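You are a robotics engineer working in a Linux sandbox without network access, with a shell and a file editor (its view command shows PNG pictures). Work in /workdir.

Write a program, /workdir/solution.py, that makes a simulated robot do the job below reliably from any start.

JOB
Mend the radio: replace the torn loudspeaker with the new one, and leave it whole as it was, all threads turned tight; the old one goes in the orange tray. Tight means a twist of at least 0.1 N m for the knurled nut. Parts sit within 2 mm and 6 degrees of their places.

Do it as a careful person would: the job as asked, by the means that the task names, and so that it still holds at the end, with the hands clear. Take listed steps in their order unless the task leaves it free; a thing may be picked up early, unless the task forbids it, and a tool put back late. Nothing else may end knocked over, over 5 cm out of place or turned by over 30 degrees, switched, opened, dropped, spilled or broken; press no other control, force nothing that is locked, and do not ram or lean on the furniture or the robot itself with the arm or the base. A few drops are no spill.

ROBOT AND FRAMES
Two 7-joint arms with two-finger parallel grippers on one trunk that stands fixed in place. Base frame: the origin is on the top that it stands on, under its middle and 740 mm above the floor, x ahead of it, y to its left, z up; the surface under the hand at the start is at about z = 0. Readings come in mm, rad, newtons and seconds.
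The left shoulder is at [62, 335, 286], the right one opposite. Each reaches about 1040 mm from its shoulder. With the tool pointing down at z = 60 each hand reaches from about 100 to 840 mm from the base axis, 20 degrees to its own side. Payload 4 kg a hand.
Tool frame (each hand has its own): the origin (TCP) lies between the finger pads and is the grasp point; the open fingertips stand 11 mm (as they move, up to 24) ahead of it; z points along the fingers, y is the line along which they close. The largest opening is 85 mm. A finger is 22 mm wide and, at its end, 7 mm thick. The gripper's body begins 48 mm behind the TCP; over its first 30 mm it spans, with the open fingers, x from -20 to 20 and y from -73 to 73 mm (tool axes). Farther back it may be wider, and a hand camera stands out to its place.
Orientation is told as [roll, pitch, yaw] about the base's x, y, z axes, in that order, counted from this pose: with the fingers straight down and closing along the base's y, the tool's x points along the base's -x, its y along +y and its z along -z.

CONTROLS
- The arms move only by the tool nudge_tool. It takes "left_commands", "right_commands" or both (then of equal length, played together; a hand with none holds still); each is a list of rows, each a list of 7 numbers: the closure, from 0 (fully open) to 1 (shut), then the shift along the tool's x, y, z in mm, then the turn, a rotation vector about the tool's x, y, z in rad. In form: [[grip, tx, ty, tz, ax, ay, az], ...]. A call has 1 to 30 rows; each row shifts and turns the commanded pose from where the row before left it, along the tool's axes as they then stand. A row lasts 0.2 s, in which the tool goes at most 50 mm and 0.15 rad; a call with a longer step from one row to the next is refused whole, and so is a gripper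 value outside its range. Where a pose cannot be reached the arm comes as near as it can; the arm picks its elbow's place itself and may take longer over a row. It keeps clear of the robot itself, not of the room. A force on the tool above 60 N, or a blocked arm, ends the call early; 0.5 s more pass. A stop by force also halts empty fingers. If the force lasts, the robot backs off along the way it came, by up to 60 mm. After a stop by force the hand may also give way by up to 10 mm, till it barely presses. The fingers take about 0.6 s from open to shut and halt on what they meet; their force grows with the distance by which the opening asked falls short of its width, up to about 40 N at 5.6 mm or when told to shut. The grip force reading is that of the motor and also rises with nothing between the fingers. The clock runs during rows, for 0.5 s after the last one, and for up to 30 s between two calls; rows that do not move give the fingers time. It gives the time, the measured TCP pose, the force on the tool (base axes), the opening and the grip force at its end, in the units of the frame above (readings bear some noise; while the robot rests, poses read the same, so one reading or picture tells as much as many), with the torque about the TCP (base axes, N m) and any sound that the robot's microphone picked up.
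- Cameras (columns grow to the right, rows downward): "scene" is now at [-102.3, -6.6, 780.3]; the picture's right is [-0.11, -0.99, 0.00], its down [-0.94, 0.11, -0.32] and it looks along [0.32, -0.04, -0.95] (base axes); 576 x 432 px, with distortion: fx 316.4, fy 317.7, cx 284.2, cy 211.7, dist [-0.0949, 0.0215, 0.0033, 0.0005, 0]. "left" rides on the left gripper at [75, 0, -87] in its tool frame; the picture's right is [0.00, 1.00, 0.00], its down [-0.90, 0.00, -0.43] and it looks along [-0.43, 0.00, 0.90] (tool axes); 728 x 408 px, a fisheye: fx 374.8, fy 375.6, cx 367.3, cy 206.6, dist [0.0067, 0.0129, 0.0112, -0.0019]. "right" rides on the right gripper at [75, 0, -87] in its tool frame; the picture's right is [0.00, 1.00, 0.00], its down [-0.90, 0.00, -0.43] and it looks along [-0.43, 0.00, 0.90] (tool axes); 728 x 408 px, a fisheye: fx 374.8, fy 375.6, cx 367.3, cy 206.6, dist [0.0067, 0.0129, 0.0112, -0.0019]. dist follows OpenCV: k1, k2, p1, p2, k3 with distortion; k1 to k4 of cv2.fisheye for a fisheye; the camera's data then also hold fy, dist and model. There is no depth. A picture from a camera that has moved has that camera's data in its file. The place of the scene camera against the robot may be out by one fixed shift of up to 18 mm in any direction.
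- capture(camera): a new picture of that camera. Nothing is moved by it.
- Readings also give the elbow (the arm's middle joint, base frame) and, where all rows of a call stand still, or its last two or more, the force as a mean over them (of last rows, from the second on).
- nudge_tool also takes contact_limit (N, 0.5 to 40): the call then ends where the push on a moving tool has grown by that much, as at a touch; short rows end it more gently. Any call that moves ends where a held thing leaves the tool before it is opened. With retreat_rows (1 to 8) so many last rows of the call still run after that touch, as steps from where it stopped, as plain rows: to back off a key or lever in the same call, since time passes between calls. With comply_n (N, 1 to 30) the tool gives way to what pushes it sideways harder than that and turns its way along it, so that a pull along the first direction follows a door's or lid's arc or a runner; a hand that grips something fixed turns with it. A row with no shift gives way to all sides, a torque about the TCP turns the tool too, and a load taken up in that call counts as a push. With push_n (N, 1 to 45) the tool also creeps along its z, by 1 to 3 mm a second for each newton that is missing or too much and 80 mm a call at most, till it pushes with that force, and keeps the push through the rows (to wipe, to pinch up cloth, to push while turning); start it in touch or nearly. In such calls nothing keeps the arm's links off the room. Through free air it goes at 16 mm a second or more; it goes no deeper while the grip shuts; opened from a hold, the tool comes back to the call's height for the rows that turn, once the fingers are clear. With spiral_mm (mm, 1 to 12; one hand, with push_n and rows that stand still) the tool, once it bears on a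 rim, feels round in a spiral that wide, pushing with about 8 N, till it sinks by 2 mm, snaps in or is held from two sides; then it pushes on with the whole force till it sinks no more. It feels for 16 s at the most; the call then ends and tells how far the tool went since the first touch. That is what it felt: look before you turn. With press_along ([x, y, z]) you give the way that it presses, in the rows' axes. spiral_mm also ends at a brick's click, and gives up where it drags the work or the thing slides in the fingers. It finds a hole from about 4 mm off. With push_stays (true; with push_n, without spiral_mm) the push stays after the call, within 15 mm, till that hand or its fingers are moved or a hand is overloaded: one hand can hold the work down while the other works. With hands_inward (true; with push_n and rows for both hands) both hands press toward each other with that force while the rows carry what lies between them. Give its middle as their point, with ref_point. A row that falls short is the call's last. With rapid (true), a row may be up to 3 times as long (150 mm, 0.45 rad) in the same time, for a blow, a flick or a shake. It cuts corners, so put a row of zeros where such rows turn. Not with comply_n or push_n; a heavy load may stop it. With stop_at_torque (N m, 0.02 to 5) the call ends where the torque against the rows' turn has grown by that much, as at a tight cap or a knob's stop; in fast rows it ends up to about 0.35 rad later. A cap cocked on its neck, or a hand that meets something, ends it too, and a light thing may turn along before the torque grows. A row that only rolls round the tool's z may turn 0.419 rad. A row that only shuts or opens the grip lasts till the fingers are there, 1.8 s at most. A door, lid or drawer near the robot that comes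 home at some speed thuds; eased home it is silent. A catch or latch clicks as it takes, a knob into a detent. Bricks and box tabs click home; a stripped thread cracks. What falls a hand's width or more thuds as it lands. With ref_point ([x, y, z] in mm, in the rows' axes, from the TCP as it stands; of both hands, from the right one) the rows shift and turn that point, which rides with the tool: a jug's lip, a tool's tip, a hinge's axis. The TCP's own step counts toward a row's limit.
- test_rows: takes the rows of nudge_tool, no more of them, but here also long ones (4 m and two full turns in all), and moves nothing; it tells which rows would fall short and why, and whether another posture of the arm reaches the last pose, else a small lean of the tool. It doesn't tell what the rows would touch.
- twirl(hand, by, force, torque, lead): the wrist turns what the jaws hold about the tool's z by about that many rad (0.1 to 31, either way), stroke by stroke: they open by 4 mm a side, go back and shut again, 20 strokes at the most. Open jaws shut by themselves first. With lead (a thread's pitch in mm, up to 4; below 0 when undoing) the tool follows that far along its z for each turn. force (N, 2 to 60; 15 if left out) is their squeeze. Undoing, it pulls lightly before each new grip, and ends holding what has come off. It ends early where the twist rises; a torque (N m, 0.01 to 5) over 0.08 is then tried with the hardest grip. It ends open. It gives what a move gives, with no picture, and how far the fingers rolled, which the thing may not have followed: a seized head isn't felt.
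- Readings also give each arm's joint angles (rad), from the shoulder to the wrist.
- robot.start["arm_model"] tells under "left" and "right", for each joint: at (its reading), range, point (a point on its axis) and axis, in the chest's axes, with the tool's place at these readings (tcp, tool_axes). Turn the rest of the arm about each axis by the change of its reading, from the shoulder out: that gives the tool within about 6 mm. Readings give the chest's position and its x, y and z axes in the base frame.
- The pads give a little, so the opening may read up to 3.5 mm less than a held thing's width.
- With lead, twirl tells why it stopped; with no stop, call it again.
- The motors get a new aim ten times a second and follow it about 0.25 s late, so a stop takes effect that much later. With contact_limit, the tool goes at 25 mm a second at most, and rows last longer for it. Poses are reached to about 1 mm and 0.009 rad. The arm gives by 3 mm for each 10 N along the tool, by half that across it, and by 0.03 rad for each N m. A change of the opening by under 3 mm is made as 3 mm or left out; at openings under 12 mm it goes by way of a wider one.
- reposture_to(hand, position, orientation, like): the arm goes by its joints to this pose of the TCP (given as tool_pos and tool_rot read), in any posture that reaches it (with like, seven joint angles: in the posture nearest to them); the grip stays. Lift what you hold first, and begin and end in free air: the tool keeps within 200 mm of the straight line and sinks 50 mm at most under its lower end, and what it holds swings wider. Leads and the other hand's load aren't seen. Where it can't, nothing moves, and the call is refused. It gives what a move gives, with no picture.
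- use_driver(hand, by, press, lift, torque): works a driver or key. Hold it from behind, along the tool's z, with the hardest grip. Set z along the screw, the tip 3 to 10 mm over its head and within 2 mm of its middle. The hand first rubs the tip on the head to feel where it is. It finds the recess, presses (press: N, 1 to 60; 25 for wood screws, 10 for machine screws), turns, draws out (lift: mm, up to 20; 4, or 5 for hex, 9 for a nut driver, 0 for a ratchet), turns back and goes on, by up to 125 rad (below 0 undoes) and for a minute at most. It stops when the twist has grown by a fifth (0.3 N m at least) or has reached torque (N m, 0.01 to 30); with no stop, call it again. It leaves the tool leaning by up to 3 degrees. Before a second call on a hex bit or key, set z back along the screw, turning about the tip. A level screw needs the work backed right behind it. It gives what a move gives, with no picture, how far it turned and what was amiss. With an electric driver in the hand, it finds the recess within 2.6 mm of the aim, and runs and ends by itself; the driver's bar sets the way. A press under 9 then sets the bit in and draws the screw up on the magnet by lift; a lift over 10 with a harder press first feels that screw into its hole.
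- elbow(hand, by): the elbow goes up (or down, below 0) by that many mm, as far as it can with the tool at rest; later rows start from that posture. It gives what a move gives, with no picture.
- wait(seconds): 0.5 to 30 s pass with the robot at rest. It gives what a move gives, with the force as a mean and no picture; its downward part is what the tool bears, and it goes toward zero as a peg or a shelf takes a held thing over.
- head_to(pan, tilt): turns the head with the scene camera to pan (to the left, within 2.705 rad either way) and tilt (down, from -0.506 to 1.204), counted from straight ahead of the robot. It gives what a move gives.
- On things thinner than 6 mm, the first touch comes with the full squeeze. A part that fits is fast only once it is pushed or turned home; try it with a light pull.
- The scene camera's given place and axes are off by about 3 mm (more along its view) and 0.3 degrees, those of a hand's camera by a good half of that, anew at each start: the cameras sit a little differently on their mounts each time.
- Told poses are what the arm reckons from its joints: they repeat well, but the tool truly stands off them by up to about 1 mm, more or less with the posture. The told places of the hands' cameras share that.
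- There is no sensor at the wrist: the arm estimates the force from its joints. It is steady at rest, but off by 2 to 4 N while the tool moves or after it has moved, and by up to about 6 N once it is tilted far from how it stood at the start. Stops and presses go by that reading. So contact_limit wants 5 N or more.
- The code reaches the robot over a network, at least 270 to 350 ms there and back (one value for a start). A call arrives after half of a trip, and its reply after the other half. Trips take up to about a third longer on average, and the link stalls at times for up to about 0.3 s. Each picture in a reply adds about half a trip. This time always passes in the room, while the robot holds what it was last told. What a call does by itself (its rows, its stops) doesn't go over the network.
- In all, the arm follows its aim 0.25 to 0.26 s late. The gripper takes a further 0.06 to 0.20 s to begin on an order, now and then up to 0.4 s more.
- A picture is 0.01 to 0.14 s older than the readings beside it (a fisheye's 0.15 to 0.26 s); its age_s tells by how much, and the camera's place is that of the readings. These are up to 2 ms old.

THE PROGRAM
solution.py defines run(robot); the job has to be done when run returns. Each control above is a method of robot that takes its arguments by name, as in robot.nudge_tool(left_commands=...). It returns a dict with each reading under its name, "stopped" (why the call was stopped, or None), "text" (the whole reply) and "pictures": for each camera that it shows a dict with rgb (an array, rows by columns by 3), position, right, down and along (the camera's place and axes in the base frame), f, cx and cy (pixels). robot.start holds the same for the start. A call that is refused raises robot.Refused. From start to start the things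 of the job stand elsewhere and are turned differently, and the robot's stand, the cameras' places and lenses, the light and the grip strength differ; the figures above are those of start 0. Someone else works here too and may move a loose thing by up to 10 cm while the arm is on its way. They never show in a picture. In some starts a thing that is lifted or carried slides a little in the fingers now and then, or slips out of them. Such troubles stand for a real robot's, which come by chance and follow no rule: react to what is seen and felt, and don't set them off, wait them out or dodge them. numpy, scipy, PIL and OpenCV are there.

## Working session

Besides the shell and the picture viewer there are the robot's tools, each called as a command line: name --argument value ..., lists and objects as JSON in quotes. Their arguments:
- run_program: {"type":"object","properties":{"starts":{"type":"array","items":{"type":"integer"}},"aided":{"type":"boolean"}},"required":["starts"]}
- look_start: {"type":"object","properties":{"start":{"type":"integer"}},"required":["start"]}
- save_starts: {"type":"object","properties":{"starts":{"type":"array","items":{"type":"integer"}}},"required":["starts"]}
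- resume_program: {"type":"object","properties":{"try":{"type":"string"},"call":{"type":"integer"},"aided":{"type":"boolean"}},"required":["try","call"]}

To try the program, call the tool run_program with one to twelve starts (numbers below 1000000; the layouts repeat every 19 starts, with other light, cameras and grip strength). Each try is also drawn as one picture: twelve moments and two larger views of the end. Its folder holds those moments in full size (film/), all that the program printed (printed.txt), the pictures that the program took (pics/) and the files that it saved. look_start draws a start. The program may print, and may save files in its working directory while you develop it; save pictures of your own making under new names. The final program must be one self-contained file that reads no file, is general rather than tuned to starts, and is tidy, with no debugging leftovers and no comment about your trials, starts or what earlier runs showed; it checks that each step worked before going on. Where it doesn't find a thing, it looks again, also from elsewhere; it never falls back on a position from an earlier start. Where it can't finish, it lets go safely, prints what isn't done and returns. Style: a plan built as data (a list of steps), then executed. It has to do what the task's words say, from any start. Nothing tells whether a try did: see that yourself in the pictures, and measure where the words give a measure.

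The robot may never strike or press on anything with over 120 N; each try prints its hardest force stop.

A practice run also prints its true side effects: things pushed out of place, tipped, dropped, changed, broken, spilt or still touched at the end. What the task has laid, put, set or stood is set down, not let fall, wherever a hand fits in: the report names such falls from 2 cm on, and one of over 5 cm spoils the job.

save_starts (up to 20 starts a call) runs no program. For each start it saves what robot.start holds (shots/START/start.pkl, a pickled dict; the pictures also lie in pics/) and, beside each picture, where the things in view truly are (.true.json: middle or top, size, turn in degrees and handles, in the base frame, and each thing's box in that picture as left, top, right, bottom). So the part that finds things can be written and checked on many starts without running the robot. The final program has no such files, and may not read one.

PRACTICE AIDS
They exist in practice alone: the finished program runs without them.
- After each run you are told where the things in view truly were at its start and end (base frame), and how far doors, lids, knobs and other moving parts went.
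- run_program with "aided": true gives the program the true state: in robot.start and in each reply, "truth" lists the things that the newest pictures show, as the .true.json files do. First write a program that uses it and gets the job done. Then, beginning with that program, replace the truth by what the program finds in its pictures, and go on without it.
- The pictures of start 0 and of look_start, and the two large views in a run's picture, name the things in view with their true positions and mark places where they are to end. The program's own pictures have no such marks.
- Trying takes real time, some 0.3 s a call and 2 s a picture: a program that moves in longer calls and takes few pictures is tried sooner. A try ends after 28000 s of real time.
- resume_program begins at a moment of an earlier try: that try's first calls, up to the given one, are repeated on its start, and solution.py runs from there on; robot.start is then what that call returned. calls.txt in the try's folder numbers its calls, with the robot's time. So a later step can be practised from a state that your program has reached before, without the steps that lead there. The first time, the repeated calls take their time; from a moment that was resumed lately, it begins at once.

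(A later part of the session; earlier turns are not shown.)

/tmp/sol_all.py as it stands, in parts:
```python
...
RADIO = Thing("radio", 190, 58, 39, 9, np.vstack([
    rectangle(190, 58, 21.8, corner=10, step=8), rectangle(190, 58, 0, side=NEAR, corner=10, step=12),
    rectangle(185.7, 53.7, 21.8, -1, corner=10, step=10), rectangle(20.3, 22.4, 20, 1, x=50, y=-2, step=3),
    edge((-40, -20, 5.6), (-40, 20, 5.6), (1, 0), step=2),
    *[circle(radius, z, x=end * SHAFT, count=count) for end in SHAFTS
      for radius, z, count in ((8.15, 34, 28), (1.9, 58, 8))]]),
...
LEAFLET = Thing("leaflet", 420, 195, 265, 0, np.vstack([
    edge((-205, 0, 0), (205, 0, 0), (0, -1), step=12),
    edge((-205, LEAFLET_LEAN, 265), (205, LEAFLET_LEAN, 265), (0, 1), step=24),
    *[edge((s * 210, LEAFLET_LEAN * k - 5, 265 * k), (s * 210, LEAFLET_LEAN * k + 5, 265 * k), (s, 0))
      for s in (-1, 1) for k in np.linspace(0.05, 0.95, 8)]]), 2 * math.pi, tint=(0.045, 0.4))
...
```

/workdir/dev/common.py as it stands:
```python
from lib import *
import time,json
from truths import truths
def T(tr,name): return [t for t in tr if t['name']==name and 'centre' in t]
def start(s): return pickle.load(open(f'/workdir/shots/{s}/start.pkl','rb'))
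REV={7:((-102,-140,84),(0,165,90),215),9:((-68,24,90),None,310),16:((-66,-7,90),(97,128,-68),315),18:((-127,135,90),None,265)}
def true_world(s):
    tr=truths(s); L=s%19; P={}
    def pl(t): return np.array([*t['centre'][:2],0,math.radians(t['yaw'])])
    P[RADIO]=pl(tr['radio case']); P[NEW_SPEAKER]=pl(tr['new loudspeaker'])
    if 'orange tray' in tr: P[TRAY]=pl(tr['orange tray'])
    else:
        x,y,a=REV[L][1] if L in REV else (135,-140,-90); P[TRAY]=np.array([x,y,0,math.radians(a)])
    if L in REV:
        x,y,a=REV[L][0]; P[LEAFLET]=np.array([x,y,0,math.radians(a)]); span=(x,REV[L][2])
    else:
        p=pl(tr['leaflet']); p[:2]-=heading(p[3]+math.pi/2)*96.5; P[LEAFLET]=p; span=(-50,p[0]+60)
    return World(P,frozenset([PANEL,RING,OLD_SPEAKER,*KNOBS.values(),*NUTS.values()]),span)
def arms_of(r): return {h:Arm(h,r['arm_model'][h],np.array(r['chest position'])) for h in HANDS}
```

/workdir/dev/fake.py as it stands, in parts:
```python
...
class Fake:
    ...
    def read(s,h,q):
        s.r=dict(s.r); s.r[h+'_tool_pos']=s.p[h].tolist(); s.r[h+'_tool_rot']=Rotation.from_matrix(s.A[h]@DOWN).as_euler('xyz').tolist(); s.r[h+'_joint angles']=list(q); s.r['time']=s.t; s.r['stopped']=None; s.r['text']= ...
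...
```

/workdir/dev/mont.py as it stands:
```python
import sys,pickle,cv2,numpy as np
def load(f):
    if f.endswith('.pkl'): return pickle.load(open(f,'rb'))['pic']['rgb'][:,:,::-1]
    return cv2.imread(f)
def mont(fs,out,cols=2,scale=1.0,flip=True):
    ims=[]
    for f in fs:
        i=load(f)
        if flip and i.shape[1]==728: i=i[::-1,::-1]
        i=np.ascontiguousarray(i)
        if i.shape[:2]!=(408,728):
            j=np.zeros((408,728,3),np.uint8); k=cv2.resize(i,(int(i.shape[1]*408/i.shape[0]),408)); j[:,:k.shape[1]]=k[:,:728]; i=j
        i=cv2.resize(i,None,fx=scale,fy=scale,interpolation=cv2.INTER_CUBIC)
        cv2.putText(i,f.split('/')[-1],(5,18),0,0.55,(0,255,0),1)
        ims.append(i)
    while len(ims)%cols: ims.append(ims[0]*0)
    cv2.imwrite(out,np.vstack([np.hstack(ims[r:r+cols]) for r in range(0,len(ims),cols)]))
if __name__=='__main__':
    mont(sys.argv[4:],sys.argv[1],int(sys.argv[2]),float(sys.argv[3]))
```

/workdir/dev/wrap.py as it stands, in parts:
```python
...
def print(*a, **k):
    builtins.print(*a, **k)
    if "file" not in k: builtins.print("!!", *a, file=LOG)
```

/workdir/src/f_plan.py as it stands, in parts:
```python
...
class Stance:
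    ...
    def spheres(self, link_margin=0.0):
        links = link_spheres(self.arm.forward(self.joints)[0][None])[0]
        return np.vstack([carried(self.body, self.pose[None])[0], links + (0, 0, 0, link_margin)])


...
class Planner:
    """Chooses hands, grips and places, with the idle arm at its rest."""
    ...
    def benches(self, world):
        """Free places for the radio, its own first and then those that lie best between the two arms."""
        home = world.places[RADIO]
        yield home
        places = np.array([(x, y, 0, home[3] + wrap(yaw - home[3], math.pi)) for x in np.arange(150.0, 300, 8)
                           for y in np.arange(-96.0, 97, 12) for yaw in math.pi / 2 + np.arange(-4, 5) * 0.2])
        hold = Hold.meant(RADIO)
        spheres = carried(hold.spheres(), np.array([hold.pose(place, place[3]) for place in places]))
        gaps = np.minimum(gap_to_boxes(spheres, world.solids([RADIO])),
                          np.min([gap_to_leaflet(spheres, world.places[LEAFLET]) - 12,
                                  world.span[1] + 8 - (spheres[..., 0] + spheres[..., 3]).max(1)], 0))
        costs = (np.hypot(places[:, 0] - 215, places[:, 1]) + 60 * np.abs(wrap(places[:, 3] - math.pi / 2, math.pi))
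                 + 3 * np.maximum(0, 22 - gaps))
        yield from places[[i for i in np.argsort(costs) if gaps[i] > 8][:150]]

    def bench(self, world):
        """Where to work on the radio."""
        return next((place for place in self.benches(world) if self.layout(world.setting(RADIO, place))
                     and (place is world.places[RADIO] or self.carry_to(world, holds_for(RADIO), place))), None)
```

View /tmp/m106.png

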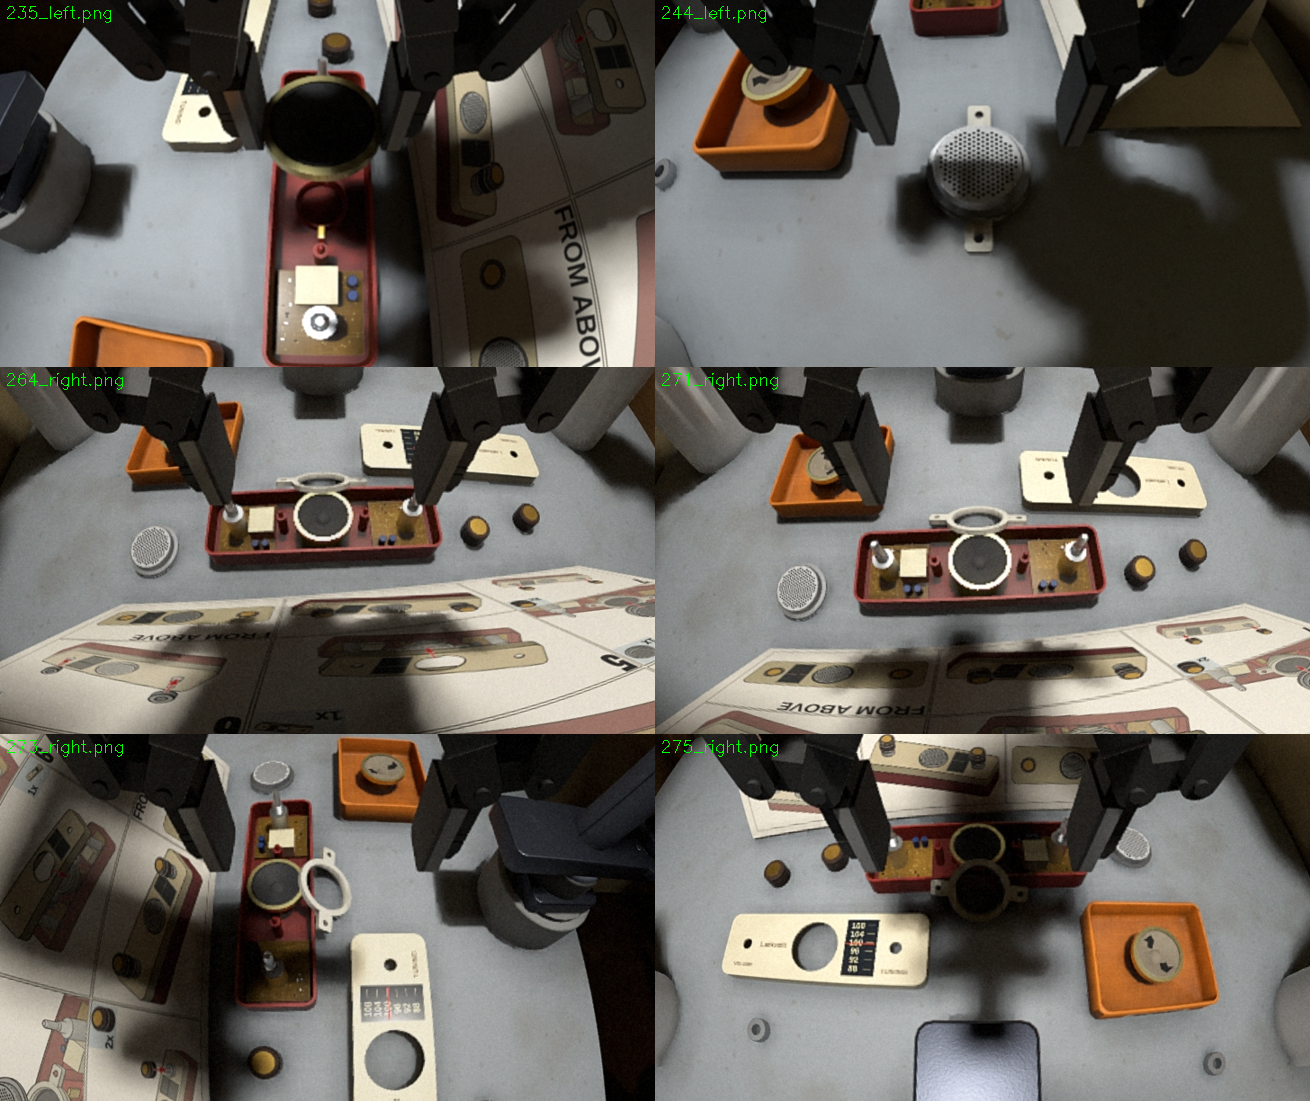

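```bash
cd /workdir && cat src/d_vision.py
```

```text
# ---------------------------------------------------------------- seeing

@dataclass
class Sighting:
    place: np.ndarray
    score: float = 0.0    # share of the edges in view that the picture bears out
    seen: float = 0.0     # share of the edges that are in view


@dataclass
class Attitude:
    """Where a part's waist is and how its axes lie."""
    waist: np.ndarray
    frame: np.ndarray
    score: float = 0.0

    @staticmethod
    def of(shape, place):
        return Attitude(place[:3] + (0, 0, shape.waist), turn_z(place[3]) @ shape.frame)

    def is_like(self, other):
        return math.dist(self.waist[:2], other.waist[:2]) < 6 and abs(self.frame[:, 2] @ other.frame[:, 2]) > 0.95


def score(match):
    return match.score


RIM = np.array([heading(a) for a in np.arange(14) * 2 * math.pi / 14])


def weakest_share(normals, weights):
    """The share that the weights give of these edges, in the direction that they fix the least."""
    whole = normals.T @ normals + 0.01 * np.eye(2)
    return float(np.linalg.eigvals(np.linalg.solve(whole, normals.T * weights @ normals)).real.min())


def best_change(effect, offset, clarity, grain, pixels, stiffness, pull=0.0):
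    """The change that moves edges by their offsets, ignoring those far off, and how well each bears it out."""
    change = np.zeros(len(stiffness))
    for scale in (pixels / 2, pixels / 4, 0.6, 0.6):
        weight = clarity / (1 + ((offset - effect @ change) / (scale * grain)) ** 2)
        change = np.linalg.solve(effect.T * weight @ effect + stiffness, effect.T * weight @ offset + pull)
    return change, clarity * np.exp(-((offset - effect @ change) / (0.25 + grain)) ** 2)


class View:
    """A picture with its camera, and the part of it that is not hidden."""

    def __init__(self, picture, shift):
        self.picture, self.on_hand = picture, picture["model"] == "fisheye"
        self.rgb = picture["rgb"].astype(np.float32)
        self.origin = np.array(picture["position"], float) + shift
        self.axes = np.array([picture["right"], picture["down"], picture["along"]], float).T
        self.clear = np.zeros(self.rgb.shape[:2], np.uint8)
        self.clear[3:-3, 3:-3] = 1

    def project(self, points):
        p, k = self.picture, self.picture["dist"]
        x, y, z = np.moveaxis((points - self.origin) @ self.axes, -1, 0)
        if self.on_hand:
            r = np.hypot(x, y) + 1e-9
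            t = np.minimum(np.arctan2(r, z), 1.6)
            s = t * (1 + k[0] * t ** 2 + k[1] * t ** 4 + k[2] * t ** 6 + k[3] * t ** 8) / r
            u, v = x * s, y * s
        else:
            z = np.maximum(z, np.hypot(x, y) / 1.8 + 1e-9)
            a, b = x / z, y / z
            r2 = a * a + b * b
            s = 1 + k[0] * r2 + k[1] * r2 ** 2 + k[4] * r2 ** 3
            u = a * s + 2 * k[2] * a * b + k[3] * (r2 + 2 * a * a)
            v = b * s + k[2] * (r2 + 2 * b * b) + 2 * k[3] * a * b
        return np.stack([p["cx"] + p["f"] * u, p["cy"] + p["fy"] * v], -1).astype(np.float32)

    def sample(self, image, points, how=cv2.INTER_LINEAR):
        """The image's values at a table of points."""
        return cv2.remap(image, self.project(points), None, how)

    def grain(self, point):
        """The size of a pixel at that point, in mm."""
        return np.linalg.norm(point - self.origin) / self.picture["f"]

    def hiding(self, spheres=(), hulls=()):
        """A copy of the view that is blind behind these spheres and convex bodies."""
        view = copy.copy(self)
        view.clear = self.clear.copy()
        shapes = [np.concatenate([np.linspace(a, b, 6) for a, b in itertools.combinations(h, 2)]) for h in hulls]
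        for *centre, radius in spheres:
            ray = centre - self.origin
            distance = np.linalg.norm(ray)
            if distance > radius + 12 and ray @ self.axes[:, 2] > 0:
                u = np.cross(ray, self.axes[:, 0] + self.axes[:, 1] / 3)
                u /= np.linalg.norm(u)
                rim = RIM @ [u, np.cross(ray / distance, u)]
                shapes.append(centre + rim * radius / math.sqrt(1 - (radius / distance) ** 2))
        for points in shapes:
            ahead = points[(points - self.origin) @ self.axes[:, 2] > 0]
            if len(ahead) > 2:
                cv2.fillConvexPoly(view.clear, cv2.convexHull(self.project(ahead).round().astype(np.int32)), 0)
        return view

    def tinted(self, low, high):
        """A copy of the view in which what is well lit and by so much warmer than the table is white."""
        red, green, blue = np.moveaxis(np.log(cv2.GaussianBlur(self.rgb, (0, 0), 0.8) + 8), -1, 0)
        grid = np.stack(np.meshgrid(np.arange(-50, 230, 5.0), np.arange(-280, 280, 5.0), [0.0]), -1)[:, :, 0]
        clear = self.shows(grid)
        light, warmth = (image - np.median(self.sample(image, grid)[clear]) for image in (green, red - blue))
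        soft = 0.03 + abs(low) / 2
        match = np.clip(np.minimum(warmth - low, high - warmth) / soft + 0.5, 0, 1) * np.clip(4 * light + 4, 0, 1)
        match = cv2.morphologyEx(match, cv2.MORPH_OPEN, np.ones((3, 3), np.uint8))
        match = cv2.morphologyEx(match, cv2.MORPH_CLOSE, cv2.getStructuringElement(cv2.MORPH_ELLIPSE, (7, 7)))
        view = copy.copy(self)
        view.rgb = np.dstack([60 + 180 * match] * 3).astype(np.float32)
        return view

    def facing(self, outline, place):
        """The edges that face the camera when the outline is at that place."""
        if isinstance(outline, Tilted):
            return outline.edges(place, self.origin)
        rows = placed(outline, place)
        return rows[in_sight(rows, self.origin)]

    def shows(self, points):
        return self.sample(self.clear, points, cv2.INTER_NEAREST) > 0

    def edge_fields(self, image, centre, z, cell, half):
        """How edges lie in the picture as seen from above at height z: two signed and two unsigned fields."""
        steps = np.arange(-half, half + 1) * cell
        grid = np.stack([*np.meshgrid(centre[0] + steps, centre[1] + steps, indexing="ij"),
                         np.full((len(steps),) * 2, z)], -1)
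        flat = self.sample(image, grid)
        clear = cv2.erode(self.sample(self.clear, grid, cv2.INTER_NEAREST), np.ones((3, 3), np.uint8))
        gx, gy = (cv2.Sobel(flat, -1, *order, scale=1 / 8) * clear[..., None] for order in ((0, 1), (1, 0)))
        xx, yy, xy = (gx * gx).mean(2), (gy * gy).mean(2), (gx * gy).mean(2)
        power = xx + yy + 0.035 ** 2
        size = np.sqrt(power)
        return [gx.mean(2) / size, gy.mean(2) / size, (xx - yy) / power, 2 * xy / power, clear.astype(np.float32)]

    def search(self, outline, place, reach, yaws):
        """The few places within reach of that one where the outline matches best."""
        patterns = [self.facing(outline, np.r_[place[:3], yaw]) - (*place[:2], 0, 0, 0, 0, 0) for yaw in yaws]
        for rows in patterns if isinstance(outline, Tilted) else ():
            rows[:, 2] = 3 * np.round(rows[:, 2] / 3)
        x, y, heights = np.vstack(patterns)[:, :3].T
        radius, grain = np.hypot(x, y).max(), self.grain(place[:3])
        cell = max(1.2 * grain, radius / 90, reach / 130)
        span = math.ceil(reach / cell)
        half = span + math.ceil(radius / cell) + 1
        image = np.log(cv2.GaussianBlur(self.rgb, (0, 0), 0.6 * cell / grain) + 14)
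        fields = {z: self.edge_fields(image, place, z, cell, half) for z in np.unique(heights)}
        best = np.full((2 * span + 1,) * 2, -1.0, np.float32)
        best_yaw = np.zeros(best.shape)
        for yaw, rows in zip(yaws, patterns):
            total, seen = np.zeros_like(best), np.zeros_like(best)
            for x, y, z, nx, ny, contrast, _ in rows.tolist():
                i, j = half - span + round(x / cell), half - span + round(y / cell)
                gx, gy, along, across, clear = (f[i:i + len(best), j:j + len(best)] for f in fields[z])
                if contrast:
                    total -= contrast * nx * gx + contrast * ny * gy
                else:
                    total += (nx * nx - ny * ny) * along + 2 * nx * ny * across
                seen += clear
            total /= np.maximum(seen, 0.6 * len(rows), dtype=np.float32)
            best_yaw[total > best] = yaw
            best = np.maximum(best, total)
        places = []
        while len(places) < 5 and best.max() > 0.1:
            i, j = np.unravel_index(best.argmax(), best.shape)
            places.append(np.array([place[0] + (i - span) * cell, place[1] + (j - span) * cell,
                                    place[2], best_yaw[i, j]]))
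            cv2.circle(best, (int(j), int(i)), max(3, round(min(radius, reach) / 4 / cell)), -1.0, -1)
        return places

    def guesses(self, thing, outline, place, reach, twist):
        """Likely places of the thing within that reach and twist; a tipped lathe is sought patch by patch."""
        twist = min(twist, thing.period / 2)
        steps = math.ceil(twist * thing.length / 2 / max(2.5 * self.grain(place[:3]), reach / 40))
        yaws = place[3] + np.linspace(-twist, twist, 2 * steps + 1)
        tiles = (-2, 0, 2) if thing.tip and thing.form and reach > 60 else (0,)
        reach /= len(tiles)
        return [guess for i, j in itertools.product(tiles, tiles)
                for guess in self.search(outline, place + (i * reach, j * reach, 0, 0), reach, yaws)]

    def edge_offsets(self, rows, grain, window):
        """For each edge, how far along its normal the picture shows it, and how clearly (0 to 1)."""
        step = grain / 2
        t = np.arange(-round(window / step) - 4, round(window / step) + 5) * step
        normal = np.c_[rows[:, 3:5], np.zeros(len(rows))]
        line = rows[:, None, :3] + normal[:, None] * t[None, :, None]
        aside = np.cross(normal, (0, 0, grain))[:, None]
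        left, middle, right = (gaussian_filter1d(self.sample(self.rgb, line + s * aside, cv2.INTER_CUBIC), 1.1, 1)
                               for s in (-1, 0, 1))
        profile = (left + middle + right) / 3
        slope = 2 * np.gradient(profile, axis=1)
        strength = np.where(rows[:, 5:6] == 0, np.sqrt((slope ** 2).mean(2)), -rows[:, 5:6] * slope.mean(2))
        before, here, after = strength[:, 3:-5], strength[:, 4:-4], strength[:, 5:-3]
        peaks = np.where((here >= before) & (here > after), np.maximum(here, 0), 0)
        pick = np.arange(len(rows)), (np.sqrt(peaks) * np.exp(-(t[4:-4] / window) ** 2)).argmax(1)
        bend = np.minimum(before[pick] - 2 * here[pick] + after[pick], -1e-6)
        offset = t[4:-4][pick[1]] + step * np.clip((before[pick] - after[pick]) / (2 * bend), -0.5, 0.5)
        sideways = np.sqrt((((right - left) / 2) ** 2).mean(2))[:, 4:-4][pick]
        noise = 1.5 + 0.02 * profile.mean(2)[:, 4:-4][pick]
        return offset, peaks[pick] ** 2 / (peaks[pick] ** 2 + 2 * sideways ** 2 + noise ** 2)

    def effects(self, rows, pivot):
        """How far each edge seems to move along its normal for a shift along, and a turn about, each axis."""
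        ray = rows[:, :3] - self.origin
        normals = np.c_[rows[:, 3:5], np.sum(ray[:, :2] * rows[:, 3:5], 1) / -ray[:, 2]]
        return np.c_[normals, np.cross(rows[:, :3] - pivot, normals)]

    def fit(self, outline, place, turns=True, give=0.0):
        """Pull the outline onto the picture's edges; its height may give by about so many mm."""
        place, level = np.array(place, float), place[2]
        grain = self.grain(np.r_[place[:2], np.median(self.facing(outline, place)[:, 2])])
        stiffness = np.diag([0.02, 0.02, 1 / (give ** 2 + 1e-9), 0.02 if turns else 1e12])
        for pixels in (5, 4, 3, 2.5, 2.5):
            whole = self.facing(outline, place)
            seen = self.shows(whole[None, :, :3])[0]
            if seen.sum() < 8:
                return Sighting(place)
            rows = whole[seen]
            offset, clarity = self.edge_offsets(rows, grain, pixels * grain)
            change, support = best_change(self.effects(rows, place[:3])[:, [0, 1, 2, 5]], offset, clarity, grain,
                                          pixels, stiffness, stiffness[2] * (level - place[2]))
            place += change * (1, 1, give > 0, turns)
        return Sighting(place, weakest_share(rows[:, 3:5], support), weakest_share(whole[:, 3:5], seen))

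    def best_match(self, thing, outline, place, reach, twist):
        """The most convincing fit of the outline within that reach and twist of the place."""
        view, pattern, by_tint = self, outline, thing.tint and not self.on_hand
        if by_tint:
            view, pattern = self.tinted(*thing.tint), thing.outline * (1, 1, 1, 1, 1, 0, 1) + (0, 0, 0, 0, 0, 1, 0)
        give = 2.0 if self.on_hand and thing.period and not thing.askew else 0.0
        fits = [self.fit(outline, guess, thing.period > 0, give)
                for guess in view.guesses(thing, pattern, place, reach, twist)]
        fits = [replace(fit, place=np.r_[fit.place[:2], place[2], fit.place[3]]) for fit in fits
                if abs(fit.place[2] - place[2]) < 2.5 + 2 * give]
        for fit in fits if by_tint else ():
            points = placed(outline, fit.place)[None, :, :3]
            points = 0.8 * points + 0.2 * points.mean(1)
            inside = self.sample(view.rgb, points)[self.shows(points)]
            fit.score *= np.sum(inside > 110) / max(inside.size, 1)
        return max(fits, key=lambda fit: fit.score * min(1.0, fit.seen / 0.5), default=Sighting(place))


def fit_freely(views, form, start):
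    """Pull a form, which may lie in any way, onto the edges in one picture or several."""
    waist, frame = start.waist, start.frame
    stiffness = np.diag([0.02, 0.02, 0.02 if len(views) > 1 else 0.5, 20, 20, 20])
    for pixels in (6, 5, 4, 3, 2.5, 2.5):
        tables, hidden = [], []
        for view in views:
            whole, grain = form.edges(waist, frame, view.origin), view.grain(waist)
            rows = whole[view.shows(whole[None, :, :3])[0]] if len(whole) else whole
            if len(rows) > 8 + 0.3 * len(whole):
                offset, clarity = view.edge_offsets(rows, grain, pixels * grain)
                tables.append(np.c_[view.effects(rows, waist), offset, clarity, np.full(len(rows), grain)])
                hidden.append(len(whole) - len(rows))
        if len(tables) < (2 if len(views) > 1 else 1):
            return Attitude(waist, frame)
        table = np.vstack(tables)
        change, support = best_change(table[:, :6], *table[:, 6:].T, pixels, stiffness)
        waist, frame = waist + change[:3], Rotation.from_rotvec(change[3:]).as_matrix() @ frame
    seen = len(table) / (len(table) + sum(hidden))
    return Attitude(waist, frame, weakest_share(table[:, :2], support) * min(1.0, seen / 0.7))


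def attitudes(views, shapes, places, reach, twist):
    """Ways in which a part may lie round these places: guessed in one picture, and then fitted to all of them."""
    form = form_of(shapes[0].kind)
    for view in views[:2]:
        fits = [fit_freely([view], form, Attitude.of(shape, guess)) for shape in shapes for place in places
                for guess in view.guesses(shape, shape.outline, place, reach, twist)]
        distinct = []
        for fit in sorted(fits, key=score, reverse=True):
            if not any(map(fit.is_like, distinct)):
                distinct.append(fit)
        for fit in distinct[:6]:
            ray = (fit.waist - view.origin) / (fit.waist - view.origin)[2]
            yield max((fit_freely(views, form, replace(fit, waist=fit.waist + ray * (z - fit.waist[2])))
                       for z in np.arange(2.0, 70.0, 6.0)), key=score)
```

```bash
cd /workdir && cat dev/ed.py && python3 - <<'EOF'
p='src/f_plan.py'; s=open(p).read()
s=s.replace("world.span[1] + 8 - (spheres[..., 0] + spheres[..., 3]).max(1)], 0))","world.span[1] + 26 - (spheres[..., 0] + spheres[..., 3]).max(1)], 0))")
open(p,'w').write(s)
EOF
cd dev && cat > rb.py <<'EOF'
"""planning of the bench under noise"""
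from common import *
import fake
rng=np.random.default_rng(int(sys.argv[1]))
for L in map(int,sys.argv[3:]):
    out=[]
    for k in range(int(sys.argv[2])):
        s=L+19*(k%3); W=true_world(s); P=Planner(arms_of(start(s))); sh=np.r_[rng.normal(0,2,2),0,0]
        pl={t:p+sh*(t is not RADIO)+np.r_[rng.normal(0,{LEAFLET:3}.get(t,1.5),2),0,rng.normal(0,0.01)] for t,p in W.places.items()}
        lx=pl[LEAFLET][0]
        span=(lx-40,W.span[1]-rng.uniform(6,18)) if L in REV else (W.span[0]+rng.uniform(0,15),lx+40)
        W=replace(W,places=pl,span=span); t=time.time(); b=P.bench(W)
        out.append('NONE' if b is None else 'home' if b is W.places[RADIO] else f'{b[0]:.0f},{b[1]:.0f}'); out[-1]+=f'({time.time()-t:.0f}s)'
    print(L,out,flush=True)
EOF
(nice python3 rb.py 1 12 7 18 9 16 > /tmp/rb1.txt 2>&1; nice python3 rb.py 2 6 0 1 2 3 4 5 6 8 10 11 12 13 14 15 17 >> /tmp/rb1.txt 2>&1) &
cd ../runs; for r in 101 105 107; do echo $r; ls 038_start$r/pics | grep png | tr '\n' ' '; echo; done
```

```text
def sub(p, *pairs):
    s=open('/workdir/src/'+p).read()
    for a,b in pairs:
        assert s.count(a)==1,(p,a,s.count(a))
        s=s.replace(a,b)
    open('/workdir/src/'+p,'w').write(s)
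def span(p,a,b,new):
    s=open('/workdir/src/'+p).read(); assert s.count(a)==1,(a,s.count(a)); i=s.index(a); j=s.index(b,i) if b else len(s); open('/workdir/src/'+p,'w').write(s[:i]+new+s[j:])
101
000_left.png 000_right.png 000_scene.png 011_scene.png 014_right.png 016_right.png 019_right.png 029_right.png 035_left.png 037_left.png 040_left.png 046_right.png 048_right.png 051_right.png 056_left.png 071_left.png 080_right.png 094_right.png 103_left.png 134_left.png 142_right.png 144_right.png 174_right.png 179_right.png 182_right.png 187_right.png 192_right.png 195_right.png 200_right.png 208_left.png 214_left.png 222_right.png 227_right.png 235_right.png 242_right.png 249_right.png 251_right.png 257_right.png 266_left.png 277_right.png 279_right.png 281_right.png 286_left.png 289_left.png 291_left.png 293_left.png 299_left.png 306_right.png 311_right.png 321_left.png 365_right.png 370_right.png 377_right.png 416_left.png 422_left.png 424_left.png 426_left.png 436_right.png 442_right.png 451_right.png 453_right.png 461_right.png 
105
000_left.png 000_right.png 000_scene.png 011_scene.png 014_right.png 016_right.png 019_right.png 029_right.png 035_left.png 037_left.png 040_left.png 045_right.png 048_right.png 050_right.png 053_right.png 060_right.png 069_left.png 083_left.png 092_right.png 105_right.png 113_left.png 144_left.png 152_right.png 181_right.png 186_right.png 188_right.png 194_right.png 196_right.png 201_right.png 203_right.png 209_right.png 216_left.png 223_left.png 230_right.png 239_right.png 244_right.png 246_right.png 248_right.png 251_right.png 253_right.png 255_right.png 257_right.png 262_right.png 270_right.png 276_right.png 283_right.png 285_right.png 291_right.png 300_left.png 305_left.png 313_left.png 352_right.png 354_right.png 356_right.png 361_right.png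 368_right.png 406_right.png 411_right.png 421_left.png 426_left.png 437_right.png 439_right.png 447_right.png 
107
000_left.png 000_right.png 000_scene.png 011_scene.png 014_right.png 016_right.png 019_right.png 029_right.png 035_left.png 037_left.png 040_left.png 045_right.png 048_right.png 050_right.png 053_right.png 060_right.png 069_left.png 084_left.png 093_right.png 106_right.png 114_left.png 145_left.png 153_right.png 182_right.png 187_right.png 189_right.png 195_right.png 200_right.png 202_right.png 208_right.png 215_left.png 222_left.png 229_right.png 235_right.png 242_right.png 249_right.png 256_right.png 258_right.png 263_right.png 271_right.png 278_right.png 285_right.png 294_right.png 296_right.png 301_right.png 311_left.png 316_left.png 323_left.png 361_left.png 367_left.png 376_right.png 414_right.png 419_right.png 429_left.png 434_left.png 445_right.png 447_right.png 455_right.png 
```

View /workdir/runs/038_start101/film.png

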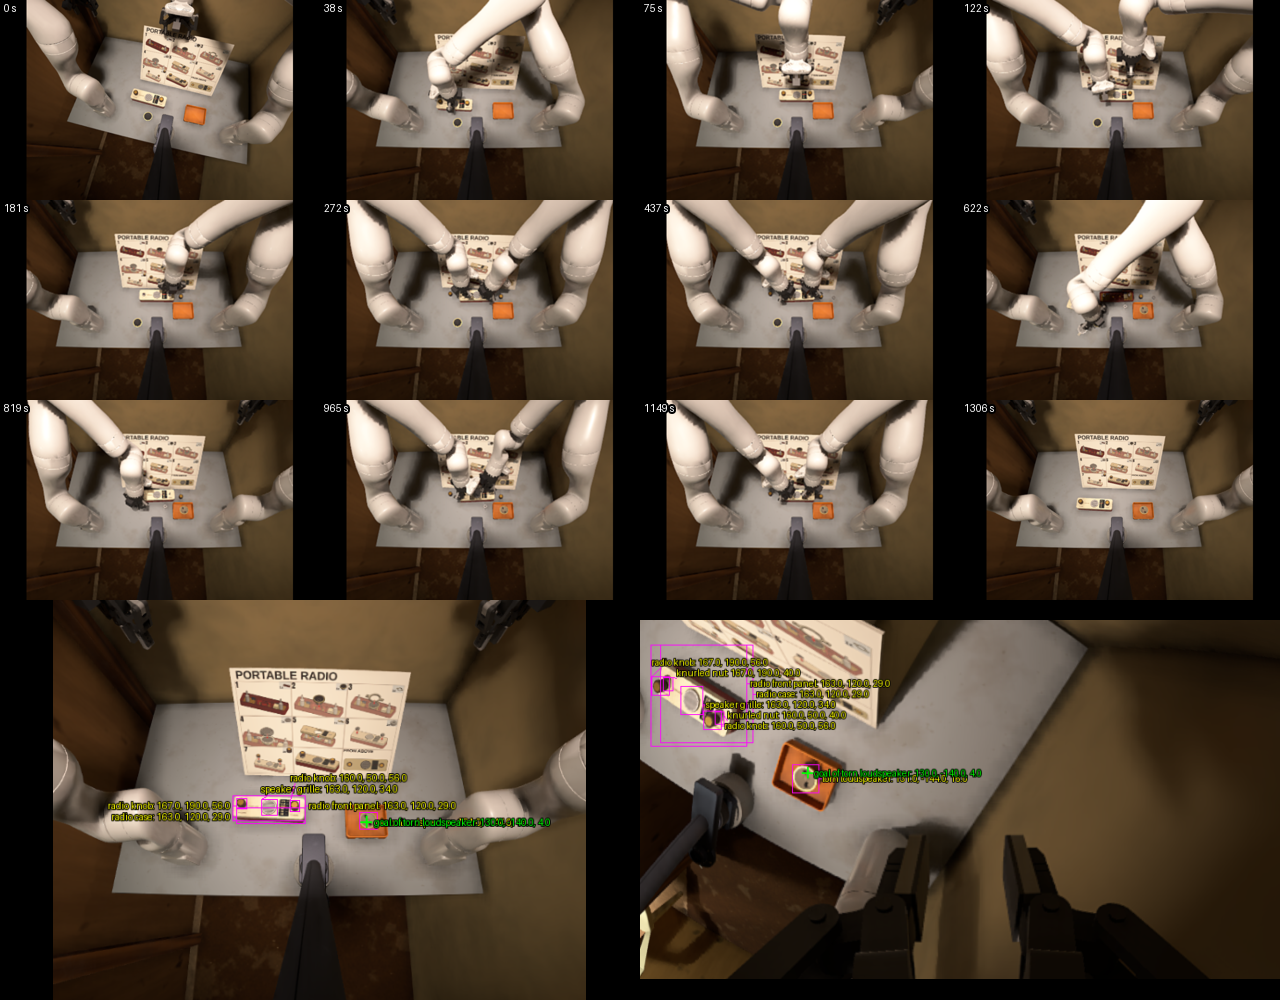

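View /workdir/runs/038_start105/film.png

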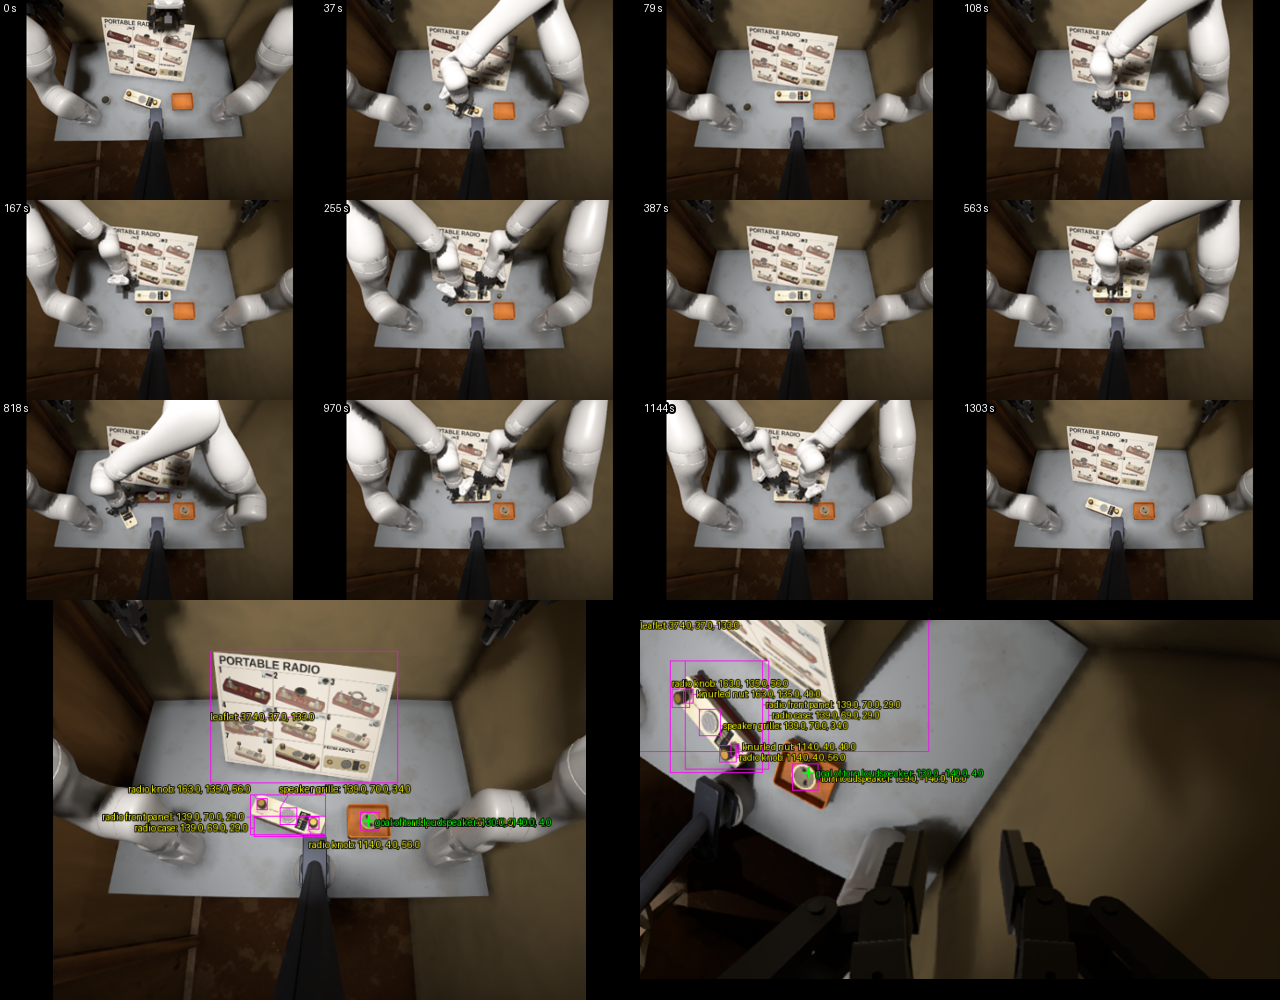

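```bash
cd /workdir/runs && python3 ../dev/mont.py /tmp/m101.png 3 0.62 038_start101/pics/{144_right,266_left,277_right,279_right,286_left,299_left}.png 038_start105/pics/{060_right,188_right,230_right,239_right,244_right,262_right}.png 038_start107/pics/{235_right,242_right,249_right,256_right,258_right,285_right}.png; cat /tmp/rb1.txt
```

```text
(no output)
```

View /tmp/m101.png

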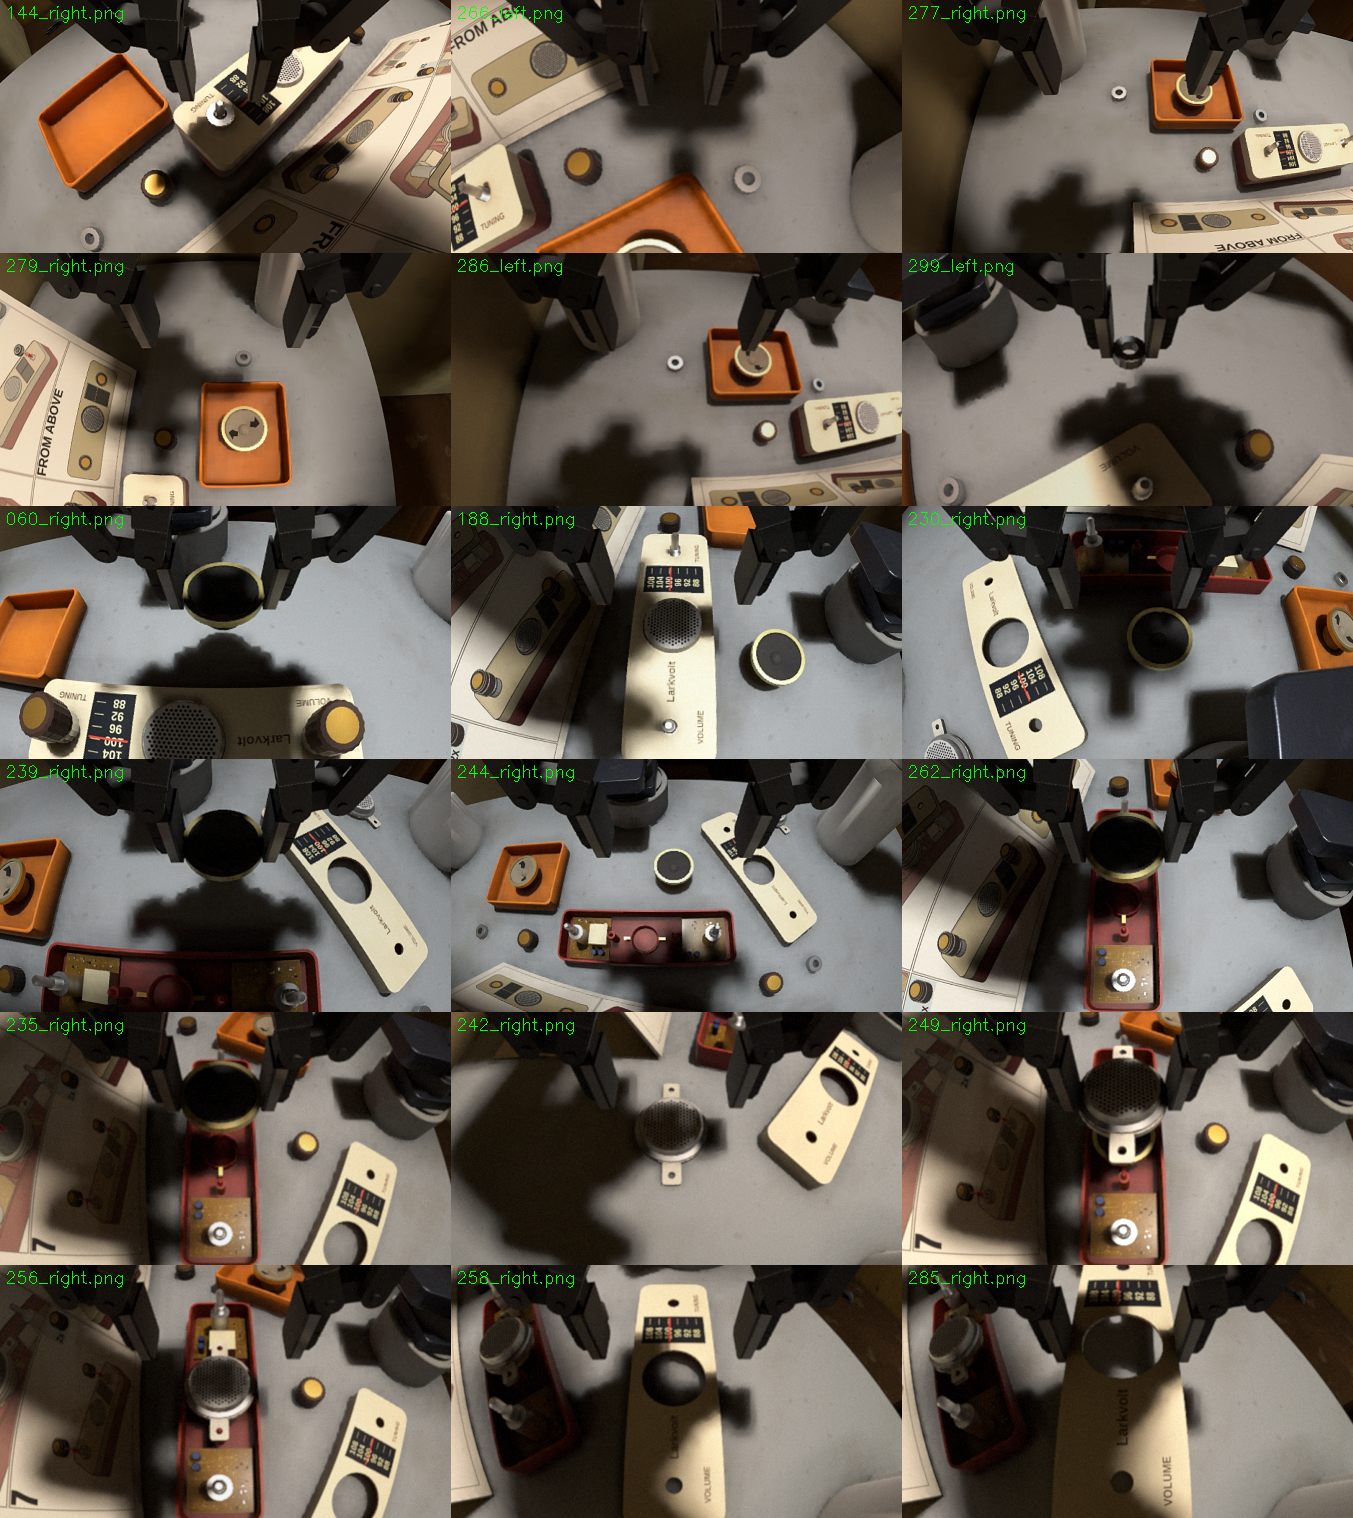

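```bash
cd /workdir/runs && python3 ../dev/mont.py /tmp/m107.png 2 0.95 038_start107/pics/{256_right,263_right,271_right,278_right,294_right,301_right}.png; grep -n "" 038_start107/calls.txt | sed -n 205,260p | cut -d: -f2 | tr '\n' ';'; cat /tmp/rb1.txt
```

```text
205 675.5 s capture;206 676.9 s nudge_tool;207 679.7 s nudge_tool;208 682.7 s nudge_tool;209 683.9 s nudge_tool;210 685.1 s nudge_tool;211 686.6 s nudge_tool;212 686.9 s capture;213 689.7 s nudge_tool;214 690.0 s capture;215 697.5 s nudge_tool;216 700.1 s nudge_tool;217 702.9 s nudge_tool;218 705.9 s nudge_tool;219 706.2 s capture;220 707.4 s nudge_tool;221 709.6 s nudge_tool;222 714.0 s nudge_tool;223 715.8 s nudge_tool;224 717.0 s nudge_tool;225 718.0 s nudge_tool;226 718.3 s capture;227 719.5 s nudge_tool;228 721.8 s nudge_tool;229 726.1 s nudge_tool;230 727.9 s nudge_tool;231 729.1 s nudge_tool;232 730.1 s nudge_tool;233 730.4 s capture;234 731.6 s nudge_tool;235 733.8 s nudge_tool;236 738.1 s nudge_tool;237 740.0 s nudge_tool;238 741.2 s nudge_tool;239 744.0 s nudge_tool;240 744.3 s capture;241 752.1 s nudge_tool;242 754.0 s nudge_tool;243 755.2 s nudge_tool;244 756.4 s nudge_tool;245 758.2 s nudge_tool;246 762.8 s reposture_to;247 767.2 s nudge_tool;248 767.5 s capture;249 770.5 s nudge_tool;250 770.8 s capture;251 778.0 s nudge_tool;252 779.7 s nudge_tool;253 782.5 s nudge_tool;254 785.4 s nudge_tool;255 785.6 s capture;256 786.8 s nudge_tool;257 789.0 s nudge_tool;258 793.9 s nudge_tool;259 795.1 s nudge_tool;260 796.3 s nudge_tool;7 ['182,0(1s)', '174,0(1s)', '174,0(1s)', '174,0(1s)', '174,0(1s)', '182,0(1s)', '174,0(1s)', '174,0(1s)', '174,0(1s)', '182,0(1s)', '174,0(1s)', '174,0(1s)']
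```

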